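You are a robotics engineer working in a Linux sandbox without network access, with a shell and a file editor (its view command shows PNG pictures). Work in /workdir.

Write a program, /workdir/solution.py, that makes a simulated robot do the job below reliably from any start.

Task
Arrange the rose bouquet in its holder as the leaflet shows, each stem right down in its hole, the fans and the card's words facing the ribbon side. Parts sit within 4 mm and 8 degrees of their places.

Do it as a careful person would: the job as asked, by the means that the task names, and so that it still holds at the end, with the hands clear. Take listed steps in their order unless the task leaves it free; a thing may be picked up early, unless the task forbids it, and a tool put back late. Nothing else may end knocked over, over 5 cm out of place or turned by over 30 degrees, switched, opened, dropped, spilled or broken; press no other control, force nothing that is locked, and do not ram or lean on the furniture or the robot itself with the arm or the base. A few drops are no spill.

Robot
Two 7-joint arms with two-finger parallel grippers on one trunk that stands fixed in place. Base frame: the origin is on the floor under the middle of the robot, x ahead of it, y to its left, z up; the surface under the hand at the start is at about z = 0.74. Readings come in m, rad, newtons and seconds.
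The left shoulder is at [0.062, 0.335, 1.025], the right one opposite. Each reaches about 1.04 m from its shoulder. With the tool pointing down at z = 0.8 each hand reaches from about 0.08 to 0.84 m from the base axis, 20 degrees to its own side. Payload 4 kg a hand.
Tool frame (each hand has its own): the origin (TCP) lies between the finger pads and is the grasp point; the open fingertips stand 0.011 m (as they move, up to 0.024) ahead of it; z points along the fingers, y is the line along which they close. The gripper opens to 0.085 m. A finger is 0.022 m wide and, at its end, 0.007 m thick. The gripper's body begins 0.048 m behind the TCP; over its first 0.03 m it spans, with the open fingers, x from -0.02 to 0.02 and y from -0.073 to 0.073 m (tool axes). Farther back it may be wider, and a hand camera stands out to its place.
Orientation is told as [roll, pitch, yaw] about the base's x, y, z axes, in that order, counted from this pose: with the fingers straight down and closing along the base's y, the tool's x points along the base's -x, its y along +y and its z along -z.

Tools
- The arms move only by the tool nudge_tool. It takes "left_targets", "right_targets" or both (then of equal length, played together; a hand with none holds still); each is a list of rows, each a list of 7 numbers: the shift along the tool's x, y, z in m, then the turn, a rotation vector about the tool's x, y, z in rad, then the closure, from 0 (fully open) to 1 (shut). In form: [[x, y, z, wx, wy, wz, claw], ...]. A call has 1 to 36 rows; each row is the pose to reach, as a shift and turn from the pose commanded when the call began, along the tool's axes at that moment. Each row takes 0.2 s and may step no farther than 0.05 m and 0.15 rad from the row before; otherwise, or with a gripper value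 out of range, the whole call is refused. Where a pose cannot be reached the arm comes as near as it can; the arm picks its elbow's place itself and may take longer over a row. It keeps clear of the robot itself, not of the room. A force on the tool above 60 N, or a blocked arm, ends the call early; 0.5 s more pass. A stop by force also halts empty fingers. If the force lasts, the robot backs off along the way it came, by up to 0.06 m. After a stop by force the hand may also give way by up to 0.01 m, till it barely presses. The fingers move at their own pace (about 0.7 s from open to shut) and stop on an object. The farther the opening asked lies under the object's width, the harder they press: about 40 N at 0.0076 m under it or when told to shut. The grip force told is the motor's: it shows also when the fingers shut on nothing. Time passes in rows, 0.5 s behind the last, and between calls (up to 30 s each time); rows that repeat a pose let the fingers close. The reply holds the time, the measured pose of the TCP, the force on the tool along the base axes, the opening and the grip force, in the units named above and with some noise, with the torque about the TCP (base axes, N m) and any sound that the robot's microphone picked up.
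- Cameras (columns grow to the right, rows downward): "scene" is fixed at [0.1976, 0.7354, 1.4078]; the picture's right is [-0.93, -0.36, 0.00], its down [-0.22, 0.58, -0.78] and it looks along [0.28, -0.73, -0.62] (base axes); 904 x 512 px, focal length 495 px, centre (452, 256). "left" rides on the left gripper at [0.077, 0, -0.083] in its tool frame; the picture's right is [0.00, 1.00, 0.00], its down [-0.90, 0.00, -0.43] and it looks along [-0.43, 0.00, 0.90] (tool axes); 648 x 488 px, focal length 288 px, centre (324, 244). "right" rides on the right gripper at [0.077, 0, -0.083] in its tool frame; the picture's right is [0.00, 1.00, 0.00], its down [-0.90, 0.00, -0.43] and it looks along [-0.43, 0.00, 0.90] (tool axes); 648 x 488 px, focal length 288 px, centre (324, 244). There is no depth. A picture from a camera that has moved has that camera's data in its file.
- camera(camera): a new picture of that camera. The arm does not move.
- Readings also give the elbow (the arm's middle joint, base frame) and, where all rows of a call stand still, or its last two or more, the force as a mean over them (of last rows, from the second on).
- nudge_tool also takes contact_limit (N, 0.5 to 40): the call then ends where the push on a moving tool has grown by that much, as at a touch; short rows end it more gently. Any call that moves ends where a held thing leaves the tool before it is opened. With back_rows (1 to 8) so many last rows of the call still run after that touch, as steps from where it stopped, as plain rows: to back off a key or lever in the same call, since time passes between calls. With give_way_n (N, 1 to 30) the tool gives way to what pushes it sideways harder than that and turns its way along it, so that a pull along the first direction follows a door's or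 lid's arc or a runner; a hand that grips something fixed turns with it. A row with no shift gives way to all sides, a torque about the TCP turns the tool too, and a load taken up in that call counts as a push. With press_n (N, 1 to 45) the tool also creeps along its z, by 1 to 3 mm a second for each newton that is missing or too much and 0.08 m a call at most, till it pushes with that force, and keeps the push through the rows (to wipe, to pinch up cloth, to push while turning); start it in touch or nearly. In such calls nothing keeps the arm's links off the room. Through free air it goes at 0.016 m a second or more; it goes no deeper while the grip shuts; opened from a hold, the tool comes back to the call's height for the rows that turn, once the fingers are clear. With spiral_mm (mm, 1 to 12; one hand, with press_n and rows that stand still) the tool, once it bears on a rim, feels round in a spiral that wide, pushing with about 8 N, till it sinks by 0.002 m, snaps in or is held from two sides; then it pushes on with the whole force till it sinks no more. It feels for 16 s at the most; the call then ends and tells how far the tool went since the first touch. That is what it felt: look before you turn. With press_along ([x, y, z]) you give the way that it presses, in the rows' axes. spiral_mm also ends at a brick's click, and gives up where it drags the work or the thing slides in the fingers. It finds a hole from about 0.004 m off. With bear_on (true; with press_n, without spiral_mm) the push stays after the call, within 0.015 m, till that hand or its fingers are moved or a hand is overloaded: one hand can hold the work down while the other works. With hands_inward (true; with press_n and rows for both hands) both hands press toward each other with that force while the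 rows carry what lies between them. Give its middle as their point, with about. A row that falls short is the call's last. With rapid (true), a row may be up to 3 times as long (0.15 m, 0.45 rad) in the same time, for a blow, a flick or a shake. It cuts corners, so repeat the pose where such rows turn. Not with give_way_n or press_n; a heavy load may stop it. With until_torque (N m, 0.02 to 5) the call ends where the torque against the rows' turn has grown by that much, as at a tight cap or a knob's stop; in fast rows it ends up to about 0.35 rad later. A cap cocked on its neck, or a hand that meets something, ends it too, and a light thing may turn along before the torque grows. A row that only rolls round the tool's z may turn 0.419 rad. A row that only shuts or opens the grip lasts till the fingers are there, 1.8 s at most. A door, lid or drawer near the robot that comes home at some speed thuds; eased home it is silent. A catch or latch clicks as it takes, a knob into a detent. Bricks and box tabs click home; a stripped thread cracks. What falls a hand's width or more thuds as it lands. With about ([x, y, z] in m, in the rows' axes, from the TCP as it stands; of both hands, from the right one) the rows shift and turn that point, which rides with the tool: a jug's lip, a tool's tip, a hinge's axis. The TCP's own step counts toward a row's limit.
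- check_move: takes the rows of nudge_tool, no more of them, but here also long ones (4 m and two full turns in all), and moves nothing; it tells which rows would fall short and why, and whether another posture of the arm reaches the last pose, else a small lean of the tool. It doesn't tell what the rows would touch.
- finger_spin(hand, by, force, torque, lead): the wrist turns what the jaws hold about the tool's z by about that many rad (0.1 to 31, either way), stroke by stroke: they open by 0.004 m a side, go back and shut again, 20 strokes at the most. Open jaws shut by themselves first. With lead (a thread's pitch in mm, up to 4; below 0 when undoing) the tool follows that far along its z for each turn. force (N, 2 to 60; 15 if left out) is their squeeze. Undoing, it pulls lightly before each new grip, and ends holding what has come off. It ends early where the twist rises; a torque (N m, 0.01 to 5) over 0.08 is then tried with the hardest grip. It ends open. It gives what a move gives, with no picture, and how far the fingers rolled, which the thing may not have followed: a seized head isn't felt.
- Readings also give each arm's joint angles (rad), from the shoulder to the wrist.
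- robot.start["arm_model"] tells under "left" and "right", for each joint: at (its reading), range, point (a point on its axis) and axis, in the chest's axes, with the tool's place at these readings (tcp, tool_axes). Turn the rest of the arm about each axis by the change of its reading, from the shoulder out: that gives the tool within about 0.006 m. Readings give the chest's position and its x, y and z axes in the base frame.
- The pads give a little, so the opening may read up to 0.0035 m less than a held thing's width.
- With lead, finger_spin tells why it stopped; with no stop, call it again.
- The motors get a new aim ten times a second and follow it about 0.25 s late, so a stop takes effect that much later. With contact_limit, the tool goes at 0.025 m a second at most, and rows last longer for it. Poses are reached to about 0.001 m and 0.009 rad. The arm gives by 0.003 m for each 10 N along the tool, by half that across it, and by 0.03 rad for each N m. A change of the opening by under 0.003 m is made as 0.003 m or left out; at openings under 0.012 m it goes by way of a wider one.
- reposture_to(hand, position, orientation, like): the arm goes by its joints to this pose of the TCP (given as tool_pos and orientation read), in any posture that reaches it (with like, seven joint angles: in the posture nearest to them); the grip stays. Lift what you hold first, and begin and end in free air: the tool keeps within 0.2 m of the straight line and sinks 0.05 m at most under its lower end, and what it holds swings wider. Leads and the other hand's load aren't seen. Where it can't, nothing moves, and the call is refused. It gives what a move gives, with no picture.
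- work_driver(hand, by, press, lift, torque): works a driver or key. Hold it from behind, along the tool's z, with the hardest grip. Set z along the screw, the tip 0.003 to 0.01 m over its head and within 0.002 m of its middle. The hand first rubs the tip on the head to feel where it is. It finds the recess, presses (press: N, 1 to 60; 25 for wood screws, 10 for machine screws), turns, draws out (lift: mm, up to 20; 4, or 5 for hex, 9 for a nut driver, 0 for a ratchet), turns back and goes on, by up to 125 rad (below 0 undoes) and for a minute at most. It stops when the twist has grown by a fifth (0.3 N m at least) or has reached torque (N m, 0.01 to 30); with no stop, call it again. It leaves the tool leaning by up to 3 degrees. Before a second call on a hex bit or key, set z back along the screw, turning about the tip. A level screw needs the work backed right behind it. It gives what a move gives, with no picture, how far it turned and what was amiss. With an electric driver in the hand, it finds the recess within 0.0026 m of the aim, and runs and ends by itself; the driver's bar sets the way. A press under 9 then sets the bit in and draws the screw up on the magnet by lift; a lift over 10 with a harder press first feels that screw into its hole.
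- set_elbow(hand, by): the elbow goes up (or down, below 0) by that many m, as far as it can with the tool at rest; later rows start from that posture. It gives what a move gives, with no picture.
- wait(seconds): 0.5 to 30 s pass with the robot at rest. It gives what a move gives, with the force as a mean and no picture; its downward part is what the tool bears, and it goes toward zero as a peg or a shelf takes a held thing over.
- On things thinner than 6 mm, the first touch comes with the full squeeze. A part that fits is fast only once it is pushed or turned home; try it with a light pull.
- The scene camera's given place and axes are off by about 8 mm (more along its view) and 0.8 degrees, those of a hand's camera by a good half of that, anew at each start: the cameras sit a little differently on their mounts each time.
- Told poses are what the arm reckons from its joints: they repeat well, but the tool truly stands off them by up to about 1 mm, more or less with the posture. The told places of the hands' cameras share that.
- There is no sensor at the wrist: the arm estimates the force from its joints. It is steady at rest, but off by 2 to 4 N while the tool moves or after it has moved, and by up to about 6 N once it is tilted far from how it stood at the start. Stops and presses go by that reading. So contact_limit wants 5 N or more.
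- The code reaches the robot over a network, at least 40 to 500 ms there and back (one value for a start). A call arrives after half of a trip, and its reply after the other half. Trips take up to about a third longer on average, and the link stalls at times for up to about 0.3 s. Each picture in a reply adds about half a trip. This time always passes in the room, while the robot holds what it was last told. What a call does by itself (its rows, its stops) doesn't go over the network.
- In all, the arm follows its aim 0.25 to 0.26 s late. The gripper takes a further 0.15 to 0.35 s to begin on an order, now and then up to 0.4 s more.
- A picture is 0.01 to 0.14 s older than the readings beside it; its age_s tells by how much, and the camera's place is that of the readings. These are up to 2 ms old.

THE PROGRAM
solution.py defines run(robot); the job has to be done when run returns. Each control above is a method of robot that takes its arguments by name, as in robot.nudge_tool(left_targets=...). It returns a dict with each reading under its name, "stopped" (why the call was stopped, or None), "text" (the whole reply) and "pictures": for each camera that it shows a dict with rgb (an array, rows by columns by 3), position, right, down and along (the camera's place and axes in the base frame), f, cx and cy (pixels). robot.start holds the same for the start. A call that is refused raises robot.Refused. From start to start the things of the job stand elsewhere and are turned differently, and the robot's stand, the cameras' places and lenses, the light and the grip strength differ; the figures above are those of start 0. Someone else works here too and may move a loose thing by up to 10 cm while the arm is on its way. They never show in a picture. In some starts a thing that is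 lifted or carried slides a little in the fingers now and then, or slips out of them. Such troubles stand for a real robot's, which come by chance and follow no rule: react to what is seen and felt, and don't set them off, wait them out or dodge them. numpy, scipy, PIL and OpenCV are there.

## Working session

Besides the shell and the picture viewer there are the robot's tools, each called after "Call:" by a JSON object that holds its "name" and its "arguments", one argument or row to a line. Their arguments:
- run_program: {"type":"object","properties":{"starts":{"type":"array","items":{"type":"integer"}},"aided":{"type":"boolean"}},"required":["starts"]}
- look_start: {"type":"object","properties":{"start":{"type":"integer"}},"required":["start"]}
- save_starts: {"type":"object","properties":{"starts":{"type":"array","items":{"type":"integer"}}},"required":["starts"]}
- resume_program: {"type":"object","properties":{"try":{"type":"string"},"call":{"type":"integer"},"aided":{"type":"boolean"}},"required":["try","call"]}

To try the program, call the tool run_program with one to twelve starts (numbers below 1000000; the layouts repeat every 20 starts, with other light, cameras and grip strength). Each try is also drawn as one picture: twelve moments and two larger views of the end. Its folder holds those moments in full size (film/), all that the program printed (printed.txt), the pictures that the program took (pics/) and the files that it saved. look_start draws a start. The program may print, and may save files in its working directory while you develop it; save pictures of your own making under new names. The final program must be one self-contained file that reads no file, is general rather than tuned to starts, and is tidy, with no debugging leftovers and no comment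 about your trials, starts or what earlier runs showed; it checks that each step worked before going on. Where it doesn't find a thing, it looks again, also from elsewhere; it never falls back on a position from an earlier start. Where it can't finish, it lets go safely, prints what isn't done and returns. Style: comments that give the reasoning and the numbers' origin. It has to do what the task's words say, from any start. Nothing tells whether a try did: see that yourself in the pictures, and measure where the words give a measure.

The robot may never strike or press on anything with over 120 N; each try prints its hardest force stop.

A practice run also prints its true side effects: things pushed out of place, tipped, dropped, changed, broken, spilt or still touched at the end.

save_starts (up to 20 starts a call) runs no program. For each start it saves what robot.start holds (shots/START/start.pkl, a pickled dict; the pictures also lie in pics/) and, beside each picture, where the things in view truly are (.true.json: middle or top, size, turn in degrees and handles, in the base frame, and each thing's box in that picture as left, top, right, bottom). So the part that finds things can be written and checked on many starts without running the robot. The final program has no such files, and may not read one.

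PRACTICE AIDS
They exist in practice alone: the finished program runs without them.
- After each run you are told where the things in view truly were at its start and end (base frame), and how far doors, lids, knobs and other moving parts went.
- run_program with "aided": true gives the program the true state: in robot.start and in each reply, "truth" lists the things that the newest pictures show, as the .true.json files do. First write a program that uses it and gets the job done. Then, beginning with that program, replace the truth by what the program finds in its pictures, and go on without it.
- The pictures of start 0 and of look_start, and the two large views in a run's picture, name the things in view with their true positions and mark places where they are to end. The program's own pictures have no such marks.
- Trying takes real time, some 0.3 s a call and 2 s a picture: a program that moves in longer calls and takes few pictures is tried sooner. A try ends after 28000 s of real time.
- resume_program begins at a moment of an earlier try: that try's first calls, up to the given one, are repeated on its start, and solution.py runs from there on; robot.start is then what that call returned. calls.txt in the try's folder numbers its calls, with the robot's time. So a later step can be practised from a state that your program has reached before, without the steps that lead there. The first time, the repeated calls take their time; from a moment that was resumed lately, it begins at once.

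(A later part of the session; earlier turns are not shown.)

```bash
cd /workdir && cat src/c_arm.py src/d_things.py
```

```text
# ----------------------------------------------------------------------------------------------
# The robot: its shape, its kinematics and its moves
# ----------------------------------------------------------------------------------------------

FULL_OPENING = 0.0853
TOOL_AT_REST = np.diag([-1.0, 1.0, -1.0])          # the tool's axes at roll = pitch = yaw = 0
CAMERA_PLACE = np.array([0.077, 0.0, -0.083])      # in the tool frame, as the manual gives it
ROW_SHIFT, ROW_TURN, MOST_ROWS = 0.048, 0.145, 36  # just under what nudge_tool allows


class Setback(Exception):
    """A step did not work; the job looks again and has another go."""


def fingertip(opening):
    """How far the fingertips stand ahead of the TCP: they swing forward as they close."""
    return np.interp(opening, [0.017, 0.051, 0.068, FULL_OPENING], [0.0245, 0.021, 0.017, 0.011])


def finger_solids(opening):
    """Both fingers in the tool frame: a thin end, the thicker rest of the pad, and the knuckle."""
    tip, inner = fingertip(opening), opening / 2
    return [Solid.box((-wide, wide), (side * inner, side * (inner + thick)), (tip - back, tip - front))
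            for side in (-1, 1)
            for wide, thick, front, back in ((0.011, 0.007, 0, 0.007), (0.011, 0.013, 0.007, 0.039),
                                             (0.018, 0.034, 0.039, 0.065))]


# The rest of the hand in the tool frame, measured in pictures that the other hand took of it.
HAND_SOLIDS = [
    Solid.box((-0.020, 0.020), (-0.074, 0.074), (-0.085, -0.046)),    # palm and finger links
    Solid.rod(0.040, -0.15, -0.075),                                   # motor housing
    Solid.box((-0.057, -0.03), (-0.018, 0.018), (-0.120, -0.081)),    # connector
    Solid.box((0.03, 0.100), (-0.022, 0.022), (-0.118, -0.080)),      # camera on its bracket
    Solid.box((0.03, 0.082), (-0.046, 0.046), (-0.168, -0.138)),      # module on the wrist
    Solid.rod(0.048, -0.33, -0.15),                                    # wrist
]
HAND_SKINS = [solid.skin(0.02 if solid.half[2] > 0.05 else 0.013) for solid in HAND_SOLIDS]
LINK_RADIUS = 0.055
HIGH_POSTURE = [0.1, 0, 1.4, 0, 1.5]     # joints 2 to 6 with the hand drawn back, high over the table
JOINT_LEVERS = np.array([0.7, 0.7, 0.5, 0.6, 0.4, 0.4, 0.12])   # how far the hand moves per rad, at most


def finger_skins(opening):
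    return [solid.skin(0.005 if solid.half[0] < 0.015 else 0.01) for solid in finger_solids(opening)]


class Arm:
    """One arm. `readings` is shared by both arms and always holds the newest reply."""

    def __init__(self, robot, side, readings):
        self.robot, self.side, self.readings = robot, side, readings
        model = robot.start["arm_model"][side]
        chest = pose(robot.start["chest position"], np.transpose(robot.start["chest axes"]))
        self.model_angles = np.array(model["at"])
        self.lowest, self.highest = np.transpose(model["range"])
        self.joint_points = carry(chest, model["point"])
        self.joint_axes = unit(model["axis"] @ chest[:3, :3].T)
        self.model_tool = chest @ pose(model["tcp"], frame(model["tool_axes"][2], model["tool_axes"][0]))
        self.shoulder = self.joint_points[1]
        self.opening = self.width          # the opening that is asked of the fingers
        self.mount = np.eye(4)             # how the camera truly sits, against what is told
        self.cast = np.zeros(2, np.float32)   # and its colour cast
        self.load = None                   # the thing in the fingers
        self.grip = None                   # the way it was gripped
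        self.hold = None                   # and its pose in the tool frame

    # ---- readings

    def read(self, name):
        return np.array(self.readings[f"{self.side}_{name}"], float)

    @property
    def tool(self):
        axes = Rotation.from_euler("xyz", self.read("orientation")).as_matrix() @ TOOL_AT_REST
        return pose(self.read("tool_pos"), axes)

    @property
    def angles(self):
        return self.read("joint angles")

    @property
    def width(self):
        return float(self.read("gripper_width"))

    # ---- kinematics

    def forward(self, angles):
        """Tool poses, joint points and joint axes for rows of joint angles."""
        angles = np.atleast_2d(angles)
        turns = turn((angles - self.model_angles)[..., None] * self.joint_axes)
        axes, shift = np.tile(np.eye(3), (len(angles), 1, 1)), np.zeros((len(angles), 3))
        points, directions = np.empty((2, len(angles), 7, 3))
        for i in range(7):
            points[:, i], directions[:, i] = axes @ self.joint_points[i] + shift, axes @ self.joint_axes[i]
            axes = axes @ turns[:, i]
            shift = points[:, i] - axes @ self.joint_points[i]
        return pose(shift, axes) @ self.model_tool, points, directions

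    def converge(self, goals, seeds, steps=24):
        """Joint angles near the seeds that reach the goals, and whether they do.

        The spare joint keeps the elbow up and the joints off their stops. The last joint is left
        free and wrapped afterwards, since it can be wound either way round.
        """
        angles = np.array(np.broadcast_to(seeds, (len(goals), 7)))
        low, high = self.lowest + 0.1, self.highest - 0.1
        for step in range(steps + 1):
            tools, points, directions = self.forward(angles)
            twist = turn_vector(goals[:, :3, :3] @ tools[:, :3, :3].transpose(0, 2, 1))
            error = np.hstack([goals[:, :3, 3] - tools[:, :3, 3], 0.3 * twist])
            if step == steps:
                break
            swing = np.cross(directions, tools[:, None, :3, 3] - points)
            rates = np.concatenate([swing, 0.3 * directions], 2)
            ease = 0.5 * (np.maximum(low + 0.3 - angles, 0) - np.maximum(angles - high + 0.3, 0))
            ease[:, 2], ease[:, 6] = -0.3 * angles[:, 2], 0
            ease *= step < steps - 6
            rest = error - np.einsum("nji,nj->ni", rates, ease)
            normal = rates.transpose(0, 2, 1) @ rates + 1e-4 * np.eye(6)
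            change = (rates @ np.linalg.solve(normal, rest[..., None]))[..., 0] + ease
            angles += change * np.minimum(1, 0.5 / (np.abs(change).max(1, keepdims=True) + 1e-9))
            angles[:, :6] = np.clip(angles[:, :6], low[:6], high[:6])
        angles[:, 6] = (angles[:, 6] + np.pi) % (2 * np.pi) - np.pi
        # An elbow that is all but straight leaves no reach in hand for corrections.
        sound = (np.abs(angles[:, [2, 4, 6]]) < [0.8, 2.1, 2.8]).all(1) & (angles[:, 3] > 0.4)
        return angles, sound & (length(error) < 0.001)

    def solve(self, goals):
        """The handiest elbow-up posture for each tool pose, and whether there is one."""
        wrists = np.array([[0, 1.3], [1.3, 1.3], [-1.3, 1.3], [0, -0.8]])
        seeds = np.tile([0, 0.6, 0, 1.4, 0, 0, 0], (len(goals), len(wrists), 1))
        seeds[..., 4:6] = wrists
        way = carry(goals, -0.31 * Z) - self.shoulder
        seeds[..., 0] = np.sign(self.joint_axes[0, 2]) * np.arctan2(way[:, 1], way[:, 0])[:, None]
        angles, reached = self.converge(np.repeat(goals, len(wrists), 0), seeds.reshape(-1, 7))
        angles, reached = angles.reshape(seeds.shape), reached.reshape(seeds.shape[:2])
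        best = np.argmin(np.abs(angles[..., 4]) + 1.5 * (angles[..., 5] < 0) + 100 * ~reached, 1)
        rows = np.arange(len(goals))
        return angles[rows, best], reached[rows, best]

    def link_points(self, angles):
        """Points along the middle of the upper arm's outer half and of the forearm."""
        points = self.forward(angles)[1]
        shares = np.linspace(0, 1, 7)[:, None]
        return np.concatenate([points[:, i, None] + shares * (points[:, k, None] - points[:, i, None])
                               for i, k in ((2, 3), (3, 5))], 1)

    def skin(self):
        """Points on the hand and on what it holds, in the tool frame."""
        load = [solid.skin(0.01) for solid in self.load.solids(self.hold)] if self.load else []
        return np.vstack(HAND_SKINS + finger_skins(self.width) + load)

    def room(self, angles, solids):
        """The clearance between the solids and the arm with its load, for rows of joint angles."""
        hand = clearance(carry(self.forward(angles)[0], self.skin()), solids)
        return np.minimum(hand, clearance(self.link_points(angles), solids, 0.05 + LINK_RADIUS) - LINK_RADIUS)

    def raised(self, angles):
        """This posture and some above it: with the tool lifted straight, or with the arm leaned back."""
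        tool = self.forward(angles)[0][0]
        ways = unit([Z, Z - tool[:3, 2], Z + 0.7 * unit(self.shoulder + 0.42 * X - tool[:3, 3])])
        lifted, reached = self.converge(shifted(tool, np.vstack([size * ways for size in (0.06, 0.13, 0.22)])), angles, 12)
        leaned = [angles + size * np.array([0, -1, 0, share, 0, 1 - share, 0]) for size, share in ((0.25, 0), (0.5, 0.5), (0.8, 0.6))]
        return np.vstack([angles, lifted[reached], np.clip(leaned, self.lowest + 0.1, self.highest - 0.1)])

    def route(self, goal, solids):
        """Postures that lead to the goal clear of the solids, or None.

        The way may go by a raised posture at either end and by a high one half way. It keeps 25 mm
        of room where it can, and less toward an end that has less.
        """
        ends = np.array([self.angles, goal])
        end_points, end_rooms = self.forward(ends)[0][:, :3, 3], self.room(ends, solids) - 0.003
        high = np.r_[ends[:, 0].mean(), HIGH_POSTURE, ends[:, 6].mean()]

        @functools.cache
        def leg(first, last):
            way = np.linspace(first, last, int(np.abs(np.subtract(last, first) * JOINT_LEVERS).max() / 0.02) + 2)[1:]
            needs = (end_rooms + 0.2 * length(self.forward(way)[0][:, None, :3, 3] - end_points)).min(1)
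            margin = 0.025
            for k in range(min(4, len(way))):
                if margin > 0.006:
                    rooms = self.room(way[k::4], solids)
                    margin = rooms[rooms < needs[k::4]].min(initial=margin)
            return way, margin

        options = [np.array([ends[0], first, *middle, last, goal])
                   for first, middle, last in itertools.product(self.raised(ends[0]), ([], [high]), self.raised(goal))]
        best, best_margin = None, 0.006
        for corners in sorted(options, key=lambda corners: length(np.diff(corners, axis=0) * JOINT_LEVERS).sum()):
            legs = list(itertools.pairwise(map(tuple, corners)))
            if all(leg(*pair)[1] > best_margin + 0.002 for pair in [legs[0], legs[-1]] + legs[1:-1]):
                best = np.vstack([ends[0]] + [leg(*pair)[0] for pair in legs])
                best_margin = min(leg(*pair)[1] for pair in legs)
                if best_margin > 0.02:
                    break
        return best

    def solids(self):
        """The arm as it stands, for the other arm to keep clear of."""
        tool, points = self.tool, self.forward(self.angles)[1][0]
        parts = [solid.at(tool) for solid in HAND_SOLIDS + finger_solids(self.width)]
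        parts += [Solid.rod(LINK_RADIUS, points[i], points[k]) for i, k in ((1, 3), (3, 5))]
        parts += [Solid(pose(points[i]), [LINK_RADIUS] * 3, True) for i in (3, 5)]
        return parts + (self.load.solids(tool @ self.hold) if self.load else [])

    # ---- moves

    def call(self, name, **arguments):
        """Makes a call, keeps its readings and returns why it was stopped, if it was."""
        try:
            self.readings.update(getattr(self.robot, name)(**arguments))
        except self.robot.Refused as refusal:
            raise Setback(f"the {self.side} arm refused a move: {refusal}") from refusal
        return self.readings["stopped"]

    def rows(self, tools):
        steps = inverse(self.tool) @ tools
        claw = np.full(len(steps), np.clip(1 - self.opening / FULL_OPENING, 0, 1))
        return np.column_stack([steps[:, :3, 3], turn_vector(steps[:, :3, :3]), claw]).tolist()

    def nudge(self, tools, **options):
        return self.call("nudge_tool", **{f"{self.side}_targets": self.rows(tools)}, **options)

    def glide(self, goal, stride=ROW_SHIFT, **options):
        """Moves the tool straight to a pose near by. Returns why it was stopped, if it was."""
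        step = inverse(self.tool) @ goal
        count = max(length(step[:3, 3]) / stride, length(turn_vector(step[:3, :3])) / ROW_TURN)
        count = int(min(count + 1, MOST_ROWS - 1))
        return self.nudge(between(self.tool, goal, np.minimum(np.arange(1, count + 2) / count, 1)), **options)

    def set_opening(self, opening):
        """Foam that gives under the fingers may end the call early, as if it had left them."""
        self.opening = opening
        if self.nudge(np.array([self.tool] * 3)):
            self.nudge(np.array([self.tool] * 3))

    def holds_something(self):
        """Empty fingers shut to nothing. The reading is noisy by 0.5 mm, and the card only 2 mm thick."""
        for _ in range(3):
            if self.width > 0.0012:
                return True
            self.call("wait", seconds=0.5)
        return False

    def follow(self, postures):
        """Takes the tool along the way that the joints would take it through these postures."""
        tools = self.forward(postures)[0]
        steps = inverse(tools[:-1]) @ tools[1:]
        turns = length(turn_vector(steps[:, :3, :3]))
        effort = np.cumsum(np.r_[0, np.maximum(length(steps[:, :3, 3]) / ROW_SHIFT, turns / ROW_TURN) + 1e-9])
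        marks = np.linspace(0, effort[-1], int(effort[-1] * 1.1) + 2)[1:]
        way = np.column_stack([np.interp(marks, effort, column) for column in postures.T])
        while len(way):
            tools = self.forward(way[:MOST_ROWS - 1])[0]
            # Rows are rotation vectors from the call's first pose. Far from it they step wider
            # than the tool turns, and a new call has to begin.
            rows = np.vstack([np.zeros(7), self.rows(tools)])
            fits = (length(np.diff(rows[:, 3:6], axis=0)) < 0.149) & (length(rows[1:, 3:6]) < 2.6)
            count = max(1, int(np.argmin(np.r_[fits, False])))
            check = self.robot.check_move(**{f"{self.side}_targets": self.rows(tools[:count])})
            if check.get(f"{self.side} hand would fall short"):
                stopped = self.reposture(way[count - 1])
            else:
                stopped = self.nudge(tools[list(range(count)) + [count - 1] * (count == len(way))])
                # In rows the arm picks its own elbow; plans hold only for the posture they chose.
                if not stopped and np.abs(self.angles - way[count - 1]).max() > 0.6:
                    stopped = self.reposture(way[count - 1])
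            if stopped:
                raise Setback(f"the {self.side} arm was stopped on its way: {stopped}")
            way = way[count:]

    def reposture(self, angles):
        goal = self.forward(angles)[0][0]
        orientation = Rotation.from_matrix(goal[:3, :3] @ TOOL_AT_REST).as_euler("xyz")
< truncated lines 279-323 >
...of a close look."""
        return np.clip(self.width + 0.010, 0.016, FULL_OPENING)

    @property
    def release(self):
        """Fingers that let go are centred on the part and need less room."""
        return np.clip(self.width + 0.006, 0.013, FULL_OPENING)


def grips(height, width, slants, reaches, final, flips=(0,), cost=0.0):
    """Grips across the part's y at a point of its z. The tool comes from above, slanted about that y
    by so many degrees, and the fingertips reach so far past the point; the first reach is the best."""
    found = []
    for slant, (rank, reach), flip in itertools.product(slants, enumerate(reaches), flips):
        axes = turn(flip * Z) @ turn(slant * DEG * Y) @ TOOL_AT_REST
        place = pose(height * Z + axes[:, 2] * (reach - fingertip(width)), axes)
        found.append(Grip(place, width, cost + 0.4 * rank + final * abs(slant) / 50, final))
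    return found


def both_ways(*slants):
    return sorted({sign * slant for slant in slants for sign in (-1, 1)})


@dataclass(eq=False)
class Bed:
    """A way to put a part down on a spot of the table whose x points at the shoulder."""
    release: np.ndarray    # its pose when the fingers open
    rest: np.ndarray       # and when it has settled
    cost: float


@dataclass(eq=False)
class Kind:
    """A sort of thing, in its own frame."""
    name: str
    solids: list           # the room that it takes
    marks: list            # its looks, as (colour, weight, points); a weight below zero: not that colour
    colours: set           # all the colours that it may show
    middle: np.ndarray     # the point that a fit turns it about
    telling: int = None    # so many of the first marks tell whether it is there
    grips: list = ()
    turns: tuple = (0,)    # the turns about its z that leave it the same
    size: float = 0.0      # its length along z
    bare: float = 0.0      # how much of that is bare stem
    beds: list = ()
    sure: float = 0.35     # the score that tells it from what only looks like it


@dataclass(eq=False)
class Thing:
    kind: Kind
    place: np.ndarray
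    score: float = 1.0     # how well the last pictures of it agreed, from -1 to 1
    standing: bool = False  # whether its stem is in a hole
    laid: int = 0          # how often the robot has laid it down

    @property
    def middle(self):
        return carry(self.place, self.kind.middle)

    @property
    def certain(self):
        return self.score > self.kind.sure

    @property
    def axis(self):
        return self.place[:3, 2]

    def solids(self, place=None):
        return [solid.at(self.place if place is None else place) for solid in self.kind.solids]


# Whatever has a stem has its origin at the stem's tip and its z along the stem. The card and the
# fans face along their -y.
ALL_ROUND = tuple(np.arange(24) * 15 * DEG)
STEM = 0.0047


def flower_beds(size, thickness, lying):
    """For a flower that lies with its axis so many degrees off the upright. The wrist comes at it best
    if its head points 70 degrees beside the shoulder. Where the hand is in the way, one end is set
    down and the other falls."""
    def on_table(tilt):
        axes = turn(tilt * DEG * Y)
        lowest = min(-STEM / 2, 0.8 * size * axes[2, 2] - thickness / 2 * axes[0, 2], size * axes[2, 2] - thickness / 3)
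        return pose([-size / 2, 0, -lowest], axes)

    return [Bed(spun(aside * DEG) @ on_table(lying + off), spun(aside * DEG) @ on_table(lying), abs(abs(aside) - 70) / 60 + abs(off) / 15)
            for aside in both_ways(20, 45, 70, 95) for off in (0, -20, -45, 20)]


def rose(colour):
    head = np.vstack([sleeve(radius, s, s, 1, 9) @ turn(100 * s * Z) for s, radius in
                      ((0.080, 0.011), (0.086, 0.0155), (0.093, 0.0175), (0.100, 0.018), (0.106, 0.0145), (0.094, 0.007))])
    return Kind(f"{colour} rose",
                [Solid.rod(0.0025, 0, 0.047), Solid.rod(0.015, 0.047, 0.076), Solid.rod(0.0205, 0.076, 0.108)],
                [(colour, 1, head), ("green", 1, sleeve(0, 0.004, 0.05, 3)), ("green", 0.5, sleeve(0.006, 0.054, 0.070, 2))],
                {colour, "green", "sage"}, 0.094 * Z, telling=1, turns=ALL_ROUND, size=0.108, bare=0.045,
                beds=flower_beds(0.108, 0.041, 80),
                grips=grips(0.094, 0.041, both_ways(0, 15, 30, 40, 50, 60), (0.014, 0.009, 0.004), True)
                + grips(0.094, 0.041, both_ways(75, 90, 110, 130), (0.012, 0.007), False)
                + grips(0.030, STEM, both_ways(90, 103), (0.006, 0.004), False, cost=0.5)
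                + grips(0.022, STEM, both_ways(60, 77, 120, 135, 150), (0.005, 0.001), False, cost=0.5))


RED, PINK, WHITE = ROSES = rose("red"), rose("pink"), rose("white")

EUCALYPTUS = Kind("eucalyptus sprig", [Solid.rod(0.0025, 0, 0.064), Solid.rod(0.015, 0.064, 0.158)],
                  [("green", 1, sleeve(0, 0.04, 0.153, 6)), ("green", 0.5, sleeve(0, 0.003, 0.04, 2)),
                   ("sage", 1, sleeve(0.005, 0.066, 0.154, 8)), ("green", -0.3, sleeve(0.011, 0.005, 0.055, 3)),
                   ("green", -0.2, np.outer([-0.010, -0.007, -0.004, 0.163, 0.166, 0.169], Z))],
                  {"green", "sage"}, 0.110 * Z, telling=1, turns=ALL_ROUND, size=0.158, bare=0.064,
                  beds=flower_beds(0.158, 0.030, 90),
                  grips=grips(0.144, 0.029, both_ways(0, 15, 30, 40, 50, 60), (0.011, 0.005, 0.001), True)
                  + [grip for height in (0.085, 0.11, 0.14) for grip in grips(height, 0.029, both_ways(65, 90, 115), (0.008, 0.004), False)]
                  + [grip for height in (0.02, 0.038) for grip in grips(height, STEM, both_ways(65, 90, 115), (0.005,), False, cost=0.5)])

CARD_PLATE = [[x, 0, z] for x, z in ((-0.025, 0.123), (0.025, 0.123), (0.025, 0.157), (-0.025, 0.157))]
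CARD = Kind("card", [Solid.rod(0.0025, 0, 0.12), Solid.box((-0.028, 0.028), (-0.002, 0.002), (0.12, 0.16))],
            [("white", 1, outline(CARD_PLATE, 0.005)), ("gold", 0.5, sleeve(0, 0.025, 0.115, 3))],
            {"white", "gold", "pink", "crimson"}, 0.14 * Z, telling=1, size=0.160, bare=0.12,
            grips=grips(0.147, 0.002, both_ways(0, 15, 30, 45, 60), (0.011,), True, (0, np.pi)))


def fan_points(radii, angles):
    """Points on the fan's leaf, which spreads from 43 mm up its stick."""
    radii, angles = (grid.ravel() for grid in np.meshgrid(radii, np.multiply(angles, DEG)))
    return np.column_stack([radii * np.sin(angles), 0 * radii, 0.043 + radii * np.cos(angles)])


FAN = Kind("fan", [Solid.rod(0.0025, 0, 0.05)] + [Solid.box((-half, half), (-0.004, 0.004), z) for half, z in
                                                  ((0.018, (0.043, 0.085)), (0.038, (0.085, 0.13)), (0.060, (0.13, 0.19)))],
           [("crimson", 1, fan_points(np.linspace(0.015, 0.13, 8), [-20, -10, 0, 10, 20])),
            ("gold", 0.7, fan_points([0.143], np.linspace(-22, 22, 15)))],
           {"crimson", "gold", "red", "pink"}, 0.13 * Z, telling=1, size=0.190, bare=0.043, sure=0.6,
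           grips=grips(0.176, 0.004, both_ways(0, 15, 30, 45), (0.011,), True, (0, np.pi)))


def strip(name, height):
    """A foam strip: its origin is in the middle of its top, its x along it.

    To set it in, the fingers take only its top 14 mm, since the strip in the next bay is no more than
    20 mm lower. One that has toppled is taken by another face and stood on its end, where the
    fingers can get at its top.
    """
    middle, half = -height / 2 * Z, np.array([0.104, 0.022, height / 2])
    section = lattice(0, [-0.02, 0.02], [-0.002, 0.002 - height])
    edges = [np.linspace(-0.102 * X, 0.102 * X, 18) + corner for corner in section]
    edges += [outline(section[[0, 1, 3, 2]], 0.012) + end * X for end in (-0.102, 0.102)]
    found = []
    for quarter, slant, along in itertools.product(range(4), both_ways(0, 15, 30, 45, 60), both_ways(0, 0.02, 0.04, 0.06, 0.085)):
        if slant * along > 0 if abs(slant) >= 45 else quarter == 0:     # a hand that slants far leans outward
            face = pose(middle + along * X, turn(quarter * np.pi / 2 * X))
            depths = np.array([0.022] if quarter else [0.014, 0.011])
            reaches = (depths - 0.011 * np.sin(abs(slant) * DEG)) / np.cos(slant * DEG)
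            for grip in grips(half[2 - quarter % 2], 2 * half[1 + quarter % 2], [slant], reaches, quarter == 0):
                cost = 15 * abs(along) if grip.final else 2 + 15 * abs(abs(along) - 0.06)
                found.append(replace(grip, place=face @ grip.place, cost=grip.cost + cost))
    upright = [(spun(yaw * DEG) @ pose(height * Z), 0) for yaw in range(0, 180, 30)]
    on_end = [(spun(aside * DEG) @ pose(0.104 * Z - middle[2] * X, turn(90 * DEG * Y)), 1.5) for aside in both_ways(0, 35, 70, 105)]
    return Kind(name, [Solid(pose(middle), half)], [("green", 1, np.vstack(edges))], {"green", "sage"}, 0 * Z,
                turns=(0, np.pi), size=height, sure=0.6, grips=found,
                beds=[Bed(place, place, cost) for place, cost in upright + on_end])


LOW, MEDIUM, TALL = STRIPS = strip("low strip", 0.044), strip("medium strip", 0.064), strip("tall strip", 0.084)
STRIP_HOLES = {LOW: [-0.052, 0, 0.052], MEDIUM: [-0.078, -0.026, 0.026, 0.078], TALL: [-0.090, -0.046, 0, 0.046, 0.090]}

# The holder's origin is on the table under its middle; the ribbon is on its -y side. Its sides
# slope up from the low front to the high back, behind which the fans' sockets stand.
HOLDER_FLOOR = 0.006
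BAYS = {LOW: -0.057, MEDIUM: -0.008, TALL: 0.041}
STRIP_DEPTHS = {LOW: 0.037, MEDIUM: 0.050, TALL: 0.064}      # how far the rim rises beside each bay
SOCKETS = np.array([[-0.066, 0.075, 0.070], [0.066, 0.075, 0.070]])


def holder_rim(out, down=0.0):
    """Points this far outside the inner edge of the holder's gold rim."""
    x, front, back = 0.1045 + out, -0.0792 - out, 0.0632 + out
    return outline([[-x, front, 0.0305], [x, front, 0.0305], [x, back, 0.0685], [-x, back, 0.0685]], 0.012) - down * Z


HOLDER = Kind("holder",
              [Solid.box((-0.1085, 0.1085), y, (0, top)) for y, top in (((-0.088, -0.079), 0.032), ((0.063, 0.068), 0.070))]
              + [Solid.box((side * 0.1045, side * 0.1085), y, (0, top)) for side in (-1, 1) for y, top in
                 (((-0.080, -0.033), 0.043), ((-0.033, 0.016), 0.056), ((0.016, 0.064), 0.069))]
              + [Solid.rod(0.008, socket * [1, 1, 0.3], socket) for socket in SOCKETS]
              + [Solid.box((-0.1085, 0.1085), (-0.08, 0.064), (0, HOLDER_FLOOR))],
              [("crimson", 1, holder_rim(-0.0014)), ("crimson", -1, holder_rim(0.0014)), ("gold", 0.4, holder_rim(0.0018)),
               ("crimson", 0.4, holder_rim(-0.003, 0.012)), ("crimson", -0.3, holder_rim(0.008, -0.003)),
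               ("gold", 0.1, np.vstack([sleeve(0.0055, 0, 0, 1) + socket for socket in SOCKETS]))],
              {"crimson", "gold", "red", "pink", "white"}, 0.04 * Z)

# The rack's origin is on the table under its middle; its four rails run along its y. The stems
# go through the rails and stand on the board.
RAIL_X = np.array([-0.11625, -0.03875, 0.03875, 0.11625])
RACK_HOLES = lattice(RAIL_X, [-0.078, 0, 0.078], BOARD - TABLE)
RACK = Kind("rack", [Solid.box((x - 0.012, x + 0.012), (-0.09, 0.09), (0, 0.030)) for x in RAIL_X]
            + [Solid.box((-0.145, 0.145), (-0.112, 0.112), (0, BOARD - TABLE))],
            [("pine", 1, lattice(np.add.outer(RAIL_X, [-0.009, 0.009]).ravel(), np.linspace(-0.087, 0.087, 9), 0.030)),
             ("pine", -1, lattice(np.linspace(-0.0775, 0.0775, 3), np.linspace(-0.1, 0.1, 7), 0.008)),
             ("pine", -0.5, lattice(np.linspace(-0.135, 0.135, 10), [-0.106, 0.106], 0.008))], set(), 0 * Z)

# The block that a fan stands in at first, in that fan's frame.
FAN_STAND = Solid.box((-0.016, 0.016), (-0.016, 0.016), (-0.008, 0.029))

# The leaflet's origin is in the middle of its lower edge; it leans back along its x by 30 degrees.
LEAFLET_FACE = pose(axes=turn(30 * DEG * Y))
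LEAFLET = Kind("leaflet", [Solid.box((0, 0.004), (-0.212, 0.212), (0, 0.307)).at(LEAFLET_FACE),
                           Solid.box((0, 0.197), (-0.212, 0.212), (0, 0.004))],
               [("wood", sign, carry(LEAFLET_FACE, points)) for sign, gap in ((-1, -0.004), (1, 0.005)) for points in
                (lattice(0, np.linspace(-0.2, 0.2, 20), 0) - gap * np.array([0.5, 0, 0.9]),
                 lattice(0, [-0.21 - gap, 0.21 + gap], np.linspace(0.005, 0.15, 10)))],
               {"white", "green", "sage", "red", "pink", "crimson", "gold"}, 0 * Z)

# The table's origin is its near right corner. Walls stand behind it and on its right.
TABLE_DEPTH, TABLE_WIDTH = 0.825, 1.55
TABLE_TOP = Kind("table", [Solid.box((0, TABLE_DEPTH), (0, TABLE_WIDTH), (-0.2, 0)),
                           Solid.box((TABLE_DEPTH, 1.5), (-1, 2), (-0.2, 2)), Solid.box((-1, 1.5), (-1, 0.01), (-0.2, 2))],
                 [("wood", np.sign(inside), points) for inside in (0.008, -0.008) for points in
                  (lattice(inside, np.linspace(0.05, 1.2, 20), 0), lattice(np.linspace(0.05, 0.6, 20), inside, 0))],
                 set(), 0.6 * Y)


# ----------------------------------------------------------------------------------------------
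# The leaflet's arrangement
# ----------------------------------------------------------------------------------------------

@dataclass(eq=False)
class Slot:
    """The place of one part in the holder."""
    step: int
    name: str
    kind: Kind
    mouth: np.ndarray      # in the holder's frame: a hole's mouth, or the middle of a strip's top
    depth: float = 0.0     # of the hole
    foam: "Slot" = None    # the slot of the strip that the hole is in
    part: Thing = None
    in_rack: bool = False  # a hole of the rack, in the rack's frame, for a part that is in the way


FOAM_DEPTH, SOCKET_DEPTH, RACK_DEPTH = 0.036, 0.030, 0.022      # as felt with a stem


def arrangement():
    """The slots in the leaflet's order. Within its step for the back row the roses come first: the
    hand could not reach down to them beside the taller sprigs."""
    tops = {kind: np.array([0, BAYS[kind], HOLDER_FLOOR + kind.size]) for kind in STRIPS}
    slots = [Slot(step, kind.name, kind, tops[kind]) for step, kind in enumerate(STRIPS)]
    rows = {LOW: ("front", [(3, PINK), (3, WHITE), (3, PINK)]),
            MEDIUM: ("middle", [(4, RED), (4, WHITE), (4, WHITE), (4, RED)]),
            TALL: ("back", [(6, EUCALYPTUS), (5, RED), (7, CARD), (5, RED), (6, EUCALYPTUS)])}
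    for foam, (row, parts) in rows.items():
        for number, (x, (step, kind)) in enumerate(zip(STRIP_HOLES[foam], parts), 1):
            slots.append(Slot(step, f"{kind.name} in hole {number} of the {row} row", kind, tops[foam] + x * X,
                              FOAM_DEPTH, slots[STRIPS.index(foam)]))
    slots += [Slot(8, f"fan in socket {number}", FAN, socket, SOCKET_DEPTH) for number, socket in enumerate(SOCKETS, 1)]
    return sorted(slots, key=lambda slot: slot.step)
```

```bash
cd /workdir && tail -8 src/c_arm.py; head -42 src/d_things.py; cat src/f_scene.py src/g_cell.py
```

```text
                raise Setback(f"the {self.side} arm was stopped on its way: {stopped}")
            way = way[count:]

    def reposture(self, angles):
        goal = self.forward(angles)[0][0]
        orientation = Rotation.from_matrix(goal[:3, :3] @ TOOL_AT_REST).as_euler("xyz")
        return self.call("reposture_to", hand=self.side, position=goal[:3, 3].tolist(),
                         orientation=orientation.tolist(), like=np.asarray(angles).tolist())


# ----------------------------------------------------------------------------------------------
# The things of the job. Their sizes were measured in close pictures from the hands' cameras.
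# ----------------------------------------------------------------------------------------------

TABLE, BOARD = 0.740, 0.748          # the table's top, and that of the boards that the parts come on


def sphere(count):
    """Directions spread evenly over all sides."""
    steps = np.arange(count) + 0.5
    return heading(steps * np.pi * (3 - np.sqrt(5)), np.arcsin(1 - 2 * steps / count)).T


def lattice(x, y, z):
    return np.stack(np.meshgrid(x, y, z, indexing="ij"), -1).reshape(-1, 3)


def sleeve(radius, low, high, rings, around=6):
    """Points that wind round the z axis."""
    angles = np.arange(rings * around) * (2 * np.pi / around + 0.1)
    return np.column_stack([radius * np.cos(angles), radius * np.sin(angles), np.linspace(low, high, len(angles))])


def outline(corners, spacing):
    """Points along the closed line through these corners."""
    corners = np.asarray(corners, float)
    return np.vstack([np.linspace(a, b, int(length(b - a) / spacing) + 1, endpoint=False)
                      for a, b in zip(corners, np.roll(corners, -1, 0))])


@dataclass(eq=False)
class Grip:
    """A way to hold a part."""
    place: np.ndarray      # the tool's pose in the part's frame
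    width: float           # the part's width there
    cost: float
    final: bool            # whether the part can be set into the holder with it

    @property
    def opening(self):


# ----------------------------------------------------------------------------------------------
# What is known to be where
# ----------------------------------------------------------------------------------------------

SHOULDERS = Solid.box((-0.3, 0.14), (-0.42, 0.42), (0.5, 1.1))
# Until the table has been seen, all of it is taken as occupied up to the height of the fans, and
# its far side up to that of the leaflet; beyond that come the walls.
UNSEEN = [Solid.box((0.15, 1.5), (-1.5, 1.5), (0.5, TABLE)), Solid.box((0.2, 1.1), (-0.7, 0.7), (TABLE, 0.97)),
          Solid.box((0.7, 1.1), (-0.7, 0.7), (TABLE, 1.02)), Solid.box((1.02, 1.5), (-1.5, 1.5), (0.5, 2.5)),
          Solid.box((-0.5, 1.5), (-1.5, -0.63), (0.5, 2.5))]


class Scene:
    def __init__(self):
        self.table = self.leaflet = self.rack = self.holder = None
        self.slots = arrangement()
        self.loose = []        # the parts that are neither in their slots nor in a hand
        self.stands = []

    def parts(self):
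        return self.loose + [slot.part for slot in self.slots if slot.part]

    def open_slots(self):
        return [slot for slot in self.slots if not slot.part]

    def open_holes(self):
        return [slot for slot in self.open_slots() if slot.depth and (not slot.foam or slot.foam.part)]

    def solids(self, *without):
        if not self.holder:
            return [SHOULDERS] + UNSEEN
        things = [self.table, self.leaflet, self.rack, self.holder] + self.parts()
        return [SHOULDERS] + self.stands + [solid for thing in things if thing not in without for solid in thing.solids()]

    def goal(self, slot):
        """The pose of the slot's part when it is right down."""
        return (self.rack if slot.in_rack else self.holder).place @ pose(slot.mouth - slot.depth * Z)

    def heads(self, without=None):
        return [part.middle for part in self.loose if part.kind in ROSES and part is not without]

    def find_furniture(self, views):
        """Finds the table, the leaflet, the rack and the holder, or follows them if they are known."""
        survey = Survey(views)
        table = self.table or survey.find_table()
        survey.confine(table)
        leaflet = survey.find_leaflet()
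        if self.holder:
            self.leaflet = leaflet if leaflet.score > 0.3 else self.leaflet
            survey.explain(self.leaflet.solids(), LEAFLET.colours, 3, True)
            self.follow(survey, self.rack)
            self.follow(survey, self.holder)
            return
        survey.explain(leaflet.solids(), LEAFLET.colours, 3, True)
        rack, holder = survey.find_rack(), survey.find_holder()
        for kind, thing in zip((TABLE_TOP, LEAFLET, RACK, HOLDER), (table, leaflet, rack, holder)):
            if not thing or thing.score < 0.2:
                raise Setback(f"the {kind.name} is not to be seen")
        self.table, self.leaflet, self.rack, self.holder = table, leaflet, rack, holder

    def survey(self, views):
        survey = Survey(views)
        survey.confine(self.table)
        survey.explain(self.leaflet.solids(), LEAFLET.colours, 3, True)
        return survey

    # ---- the holder and the rack

    def put(self, base, place):
        """Takes note that the holder or the rack stands here, with all that stands in it."""
        floor = base.solids()[-1]
        for part in self.parts():
            if part.standing and floor.distance(np.r_[part.place[:2, 3], TABLE]) < 0.015:
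                part.place = place @ inverse(base.place) @ part.place
        base.place = place

    def looks(self, base):
        """The holder is taken as one thing with the strips that are in it."""
        strips = [slot for slot in self.slots if slot.part and slot.kind in STRIPS and base is self.holder]
        edges = lattice(np.linspace(-0.1, 0.1, 9), [-0.019, 0.019], 0)
        return replace(base.kind, marks=base.kind.marks + [("green", 0.5, slot.mouth + edges) for slot in strips])

    def follow(self, survey, base):
        """Looks whether the holder or the rack fits the pictures much better somewhere else, and returns whether it does."""
        looks, place = self.looks(base), base.place
        steps, yaw = np.arange(-0.12, 0.125, 0.012), np.arctan2(place[1, 0], place[0, 0])
        here = survey.refine(looks, place, [0.002, 0.002, 0], [0, 0, 0.01])
        if here.score > 0.25 and length(here.middle - base.middle) < 0.005:
            return False
        found = survey.find_level(looks, place[:3, 3] + lattice(steps, steps, 0), yaw + np.arange(-42, 43, 6) * DEG, 4)
        corners = lattice([-0.1, 0.1], [-0.07, 0.07], 0)
        moved = found.score > max(0.25, survey.agreement(looks.marks, place) + 0.15) and \
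            length(carry(found.place, corners) - carry(place, corners)).max() > 0.005
        if moved:
            self.put(base, found.place)
        return moved

    def parking(self, kind):
        """The holes of the rack that have nothing near them, as slots for a part of this kind."""
        others = [solid for part in self.loose for solid in part.solids()]
        rooms = clearance(carry(self.rack.place, RACK_HOLES)[:, None] + np.outer([0.03, 0.06, 0.1], Z), others)
        return [Slot(0, f"{kind.name} in the rack", kind, hole + RACK_DEPTH * Z, RACK_DEPTH, in_rack=True) for hole in RACK_HOLES[rooms > 0.03]]

    def measure_holes(self, survey):
        """Sets the holder by its sockets, and each open hole by its dark dot. Returns the slots that were seen."""
        self.put(self.holder, survey.refine(self.looks(self.holder), self.holder.place, [0.002, 0.002, 0], [0, 0, 0.01]).place)
        dots, found = [dark_dots(view) for view in survey.views], {}
        for slot in self.open_holes():
            mouth = carry(self.holder.place, slot.mouth)
            spots = [view.on_level(pixels, mouth[2]) for view, pixels in zip(survey.views, dots) if len(pixels)]
            spots = np.reshape([some[np.argmin(length(some - mouth))] for some in spots], (-1, 3))
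            spots = spots[length(spots - mouth) < 0.006]
            if len(spots):
                agreeing = length(spots - np.median(spots, 0)) < 0.0015
                if agreeing.any():
                    found[slot] = spots[agreeing].mean(0)
        sockets = [spot for slot, spot in found.items() if slot.kind is FAN]
        if len(sockets) == 2:
            axes = frame(Z, sockets[1] - sockets[0])
            self.put(self.holder, pose(np.mean(sockets, 0) - axes @ SOCKETS.mean(0), axes))
        for slot, spot in found.items():
            slot.mouth = carry(inverse(self.holder.place), spot)
        return list(found)

    def check_slot(self, survey, slot, seen):
        """Whether the slot's part is to be seen in its place, or None if it is hidden."""
        part = slot.part
        if part.kind in STRIPS:
            holes = [other for other in self.slots if other.foam is slot]
            return any(hole.part for hole in holes) or sum(hole in seen for hole in holes) >= 2
        own = survey.of(part, self.solids(part))
        if not own.views:
            return None
        fit = own.refit(part)
        if fit.score < 0.1 or fit.axis[2] < np.cos(12 * DEG):
            return False
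        part.place = fit.place
        return True

    # ---- the loose parts

    def still_there(self, part, view):
        """Whether a picture from close by shows anything but bare wood where the part is thought to be.
        Its colour can't be asked for: the hand's shadow may turn it black."""
        return Survey([view]).rate(part.kind.marks[:1], 1, part.place[None])[0] > -0.45

    def take_stock(self, survey, wanted):
        """Fits the wanted ones of the loose parts anew, and seeks all that are missing or in doubt."""
        holes = survey.holes() if any(slot.kind in STRIPS for slot in self.open_slots()) else None
        survey.explain(self.holder.solids()[:-1 if self.slots[2].part else None], HOLDER.colours)
        for slot in self.slots:
            if slot.part:
                survey.explain(slot.part.solids(), slot.kind.colours, 1)
        for part in wanted:
            own = survey.of(part, self.solids(part))
            if len(own.views) > 1 and part.kind in STRIPS:
                part.score = 0
            elif len(own.views) > 1:
                fit = own.refit(part, self.heads(part))
                part.place, part.score = fit.place if fit.certain else part.place, fit.score
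        missing = collections.Counter(slot.kind for slot in self.open_slots())
        missing.subtract(part.kind for part in self.loose if part.certain)
        if max(missing.values(), default=0) > 0:
            for part in self.loose:
                if part.certain:
                    survey.explain(part.solids(), part.kind.colours, 0)
            self.seek(survey, missing, holes)
        for part in self.loose:
            if part.kind is CARD and survey.words_in_front(part.place) < 0:
                part.place = part.place @ spun(np.pi)

    def seek(self, survey, missing, foam_holes):
        """The large things come first, since they could pass for the small ones and not the other way round."""
        holes = np.vstack([carry(self.rack.place, RACK_HOLES)] + [self.goal(slot)[:3, 3] for slot in self.open_holes()])

        def add(part):
            doubted = [old for old in self.loose if old.kind is part.kind and not old.certain]
            if doubted:
                old = min(doubted, key=lambda old: length(old.middle - part.middle))
                part.laid = old.laid
                self.loose.remove(old)
            self.loose.append(part)
            missing[part.kind] -= 1

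        def take(part):
            own = part and survey.of(part, [])
            if part and len(own.views) > 1:
                part.score = own.agreement(part.kind.marks[:1], part.place)
                if part.certain:
                    add(part)
                    survey.explain(part.solids(), part.kind.colours, 2 if part.kind in (CARD, FAN) else 0)
                    if part.kind is FAN:
                        self.stands.append(FAN_STAND.at(part.place))

        for kind in STRIPS[::-1]:
            if missing[kind] > 0:
                known = [solid for part in self.parts() if part.kind in STRIPS and part.certain for solid in part.solids()]
                take(survey.find_upright_strip(kind, foam_holes[clearance(foam_holes[:, None], known) > 0.006]))
        for kind in STRIPS[::-1]:
            if missing[kind] > 0:
                take(survey.find_toppled_strip(kind))
        for _ in range(missing[FAN]):
            take(survey.find_fan())
        if missing[CARD] > 0:
            take(survey.find_card(holes))
        heads = [head for kind in ROSES if missing[kind] > 0 for head in survey.find_heads(kind, missing[kind], holes)]
        standing = [head for head in heads if head.standing]
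        survey.explain([solid for rose in standing for solid in rose.solids()], {"green", "sage"}, 0)
        for _ in range(missing[EUCALYPTUS]):
            take(survey.find_sprig(holes))
        for rose in standing + survey.find_stems([head for head in heads if not head.standing]):
            add(rose)


# ----------------------------------------------------------------------------------------------
# Moving about and looking
# ----------------------------------------------------------------------------------------------

# A target is put 11 degrees beside the tool's z: in the middle of what the fingers leave free.
SIGHT = np.array([-np.sin(11 * DEG), 0, np.cos(11 * DEG)])


class Cell:
    """Both arms, and how they get about among the things on the table."""

    def __init__(self, robot):
        self.robot, self.scene = robot, Scene()
        readings = dict(robot.start)
        self.left, self.right = Arm(robot, "left", readings), Arm(robot, "right", readings)

    def other(self, arm):
        return self.right if arm is self.left else self.left

    def resting_posture(self, arm):
        """Drawn back and swung to the arm's own side, high over the table."""
        swing = np.sign(arm.shoulder[1] * arm.joint_axes[0, 2]) * 0.35
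        return np.r_[swing, HIGH_POSTURE, np.clip(arm.angles[6], -2, 2)]

    def unfold(self):
        """Brings both arms from whatever posture they start in to the elbow-up one."""
        for arm in (self.right, self.left):
            arm.glide(shifted(arm.tool, Z * max(0, 1.12 - arm.tool[2, 3])))
            arm.reposture(self.resting_posture(arm))

    def reach(self, arm, goal, make_way=True):
        """Takes the arm to a posture, if there is a way; the other arm makes way if it has to."""
        other = self.other(arm)
        way = None
        if arm.room(goal[None], other.solids())[0] > 0.03 or not make_way:
            way = arm.route(goal, self.scene.solids() + other.solids())
        if way is None and make_way and self.rest(other):
            way = arm.route(goal, self.scene.solids() + other.solids())
        if way is not None:
            arm.follow(way)
        return way is not None

    def travel(self, arm, goal, make_way=True):
        if not self.reach(arm, goal, make_way):
            raise Setback(f"no clear way for the {arm.side} arm")

    def rest(self, arm):
        return self.reach(arm, self.resting_posture(arm), make_way=False)

    def snap(self, arm):
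        picture = self.robot.camera(camera=arm.side)["pictures"][arm.side]
        own = [solid.at(arm.tool) for solid in finger_solids(arm.width) + HAND_SOLIDS[:1]]
        own += arm.load.solids(arm.tool @ arm.hold) if arm.load else []
        return View(picture, arm, own + self.other(arm).solids())

    def viewpoint(self, arm, target, azimuth, slope, distance, solids):
        """A posture that looks at the target from about this side, slope and distance, or None.

        The picture is best upright, with the fingers beyond the target; where the arm can't do
        that, it is rolled, and then the viewpoint is shifted.
        """
        shifts = itertools.product((0, 0.2, -0.2, 0.4), (1, 0.85, 1.2, 1.4), (0, 0.3, -0.3), np.arange(-3, 5) * np.pi / 4)
        costs, tools = [], []
        for steeper, farther, aside, roll in shifts:
            outward = heading(azimuth + aside, min(slope + steeper, 1.55))
            axes = frame(-outward, -Z) @ turn(roll * Z) @ frame(SIGHT, X).T
            tools.append(pose(target + outward * distance * farther - axes @ CAMERA_PLACE, axes))
            costs.append(4 * abs(steeper) + 3 * abs(farther - 1) + 2 * abs(aside) + 0.35 * abs(roll))
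        for batch in np.array_split(np.argsort(costs), 12):
            postures, reached = arm.solve(np.array(tools)[batch])
            if reached.any():
                postures, cost = postures[reached], np.array(costs)[batch][reached]
                cost += 0.15 * np.abs(postures - arm.angles).max(1) + 100 * (arm.room(postures, solids) < 0.025)
                if cost.min() < 100:
                    return postures[np.argmin(cost)]
        return None

    def round_about(self, arm, target, slope, distance, count):
        """Sights from all sides of the target, turned so that the least is in their way."""
        solids = [solid for solid in self.scene.solids() if solid.distance(target) > 0.01]
        facing = np.arctan2(*(arm.shoulder - target)[1::-1])
        rings = [facing + (share + np.arange(count)) * 2 * np.pi / count for share in (0, 0.5, 0.25, 0.75)]
        azimuths = min(rings, key=lambda ring: sum(any(solid.hides(target + distance * heading(azimuth, slope), target)
                                                       for solid in solids) for azimuth in ring))
        return [(target, azimuth, slope, distance) for azimuth in azimuths]

    def look(self, arm, sights):
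        """Pictures from these (target, azimuth, slope, distance), in the order that winds the wrist least."""
        postures = [self.viewpoint(arm, *sight, self.scene.solids()) for sight in sights]
        postures = sorted((p for p in postures if p is not None), key=lambda p: p[6])
        if postures and abs(postures[-1][6] - arm.angles[6]) < abs(postures[0][6] - arm.angles[6]):
            postures.reverse()
        views = [self.snap(arm) for posture in postures if self.reach(arm, posture)]
        if len(views) < 2:
            raise Setback(f"the {arm.side} camera can't get a look")
        return views


def overview(middle, phase=0.0):
    """Sights that cover half the table. The slanting ones tell heights; the steep ones see between
    the things, and they aim apart, without which the camera's mount could not be told from them."""
    ring = [(middle, phase + n * np.pi / 3, 57 * DEG, 0.42) for n in range(6)]
    offsets = [[0.08, 0.13, 0], [-0.08, -0.13, 0], [0.1, -0.1, 0], [-0.1, 0.1, 0]]
    return ring + [(middle + offset, phase + azimuth * DEG, 80 * DEG, 0.38) for offset, azimuth in zip(offsets, (90, 270, 180, 0))]
```

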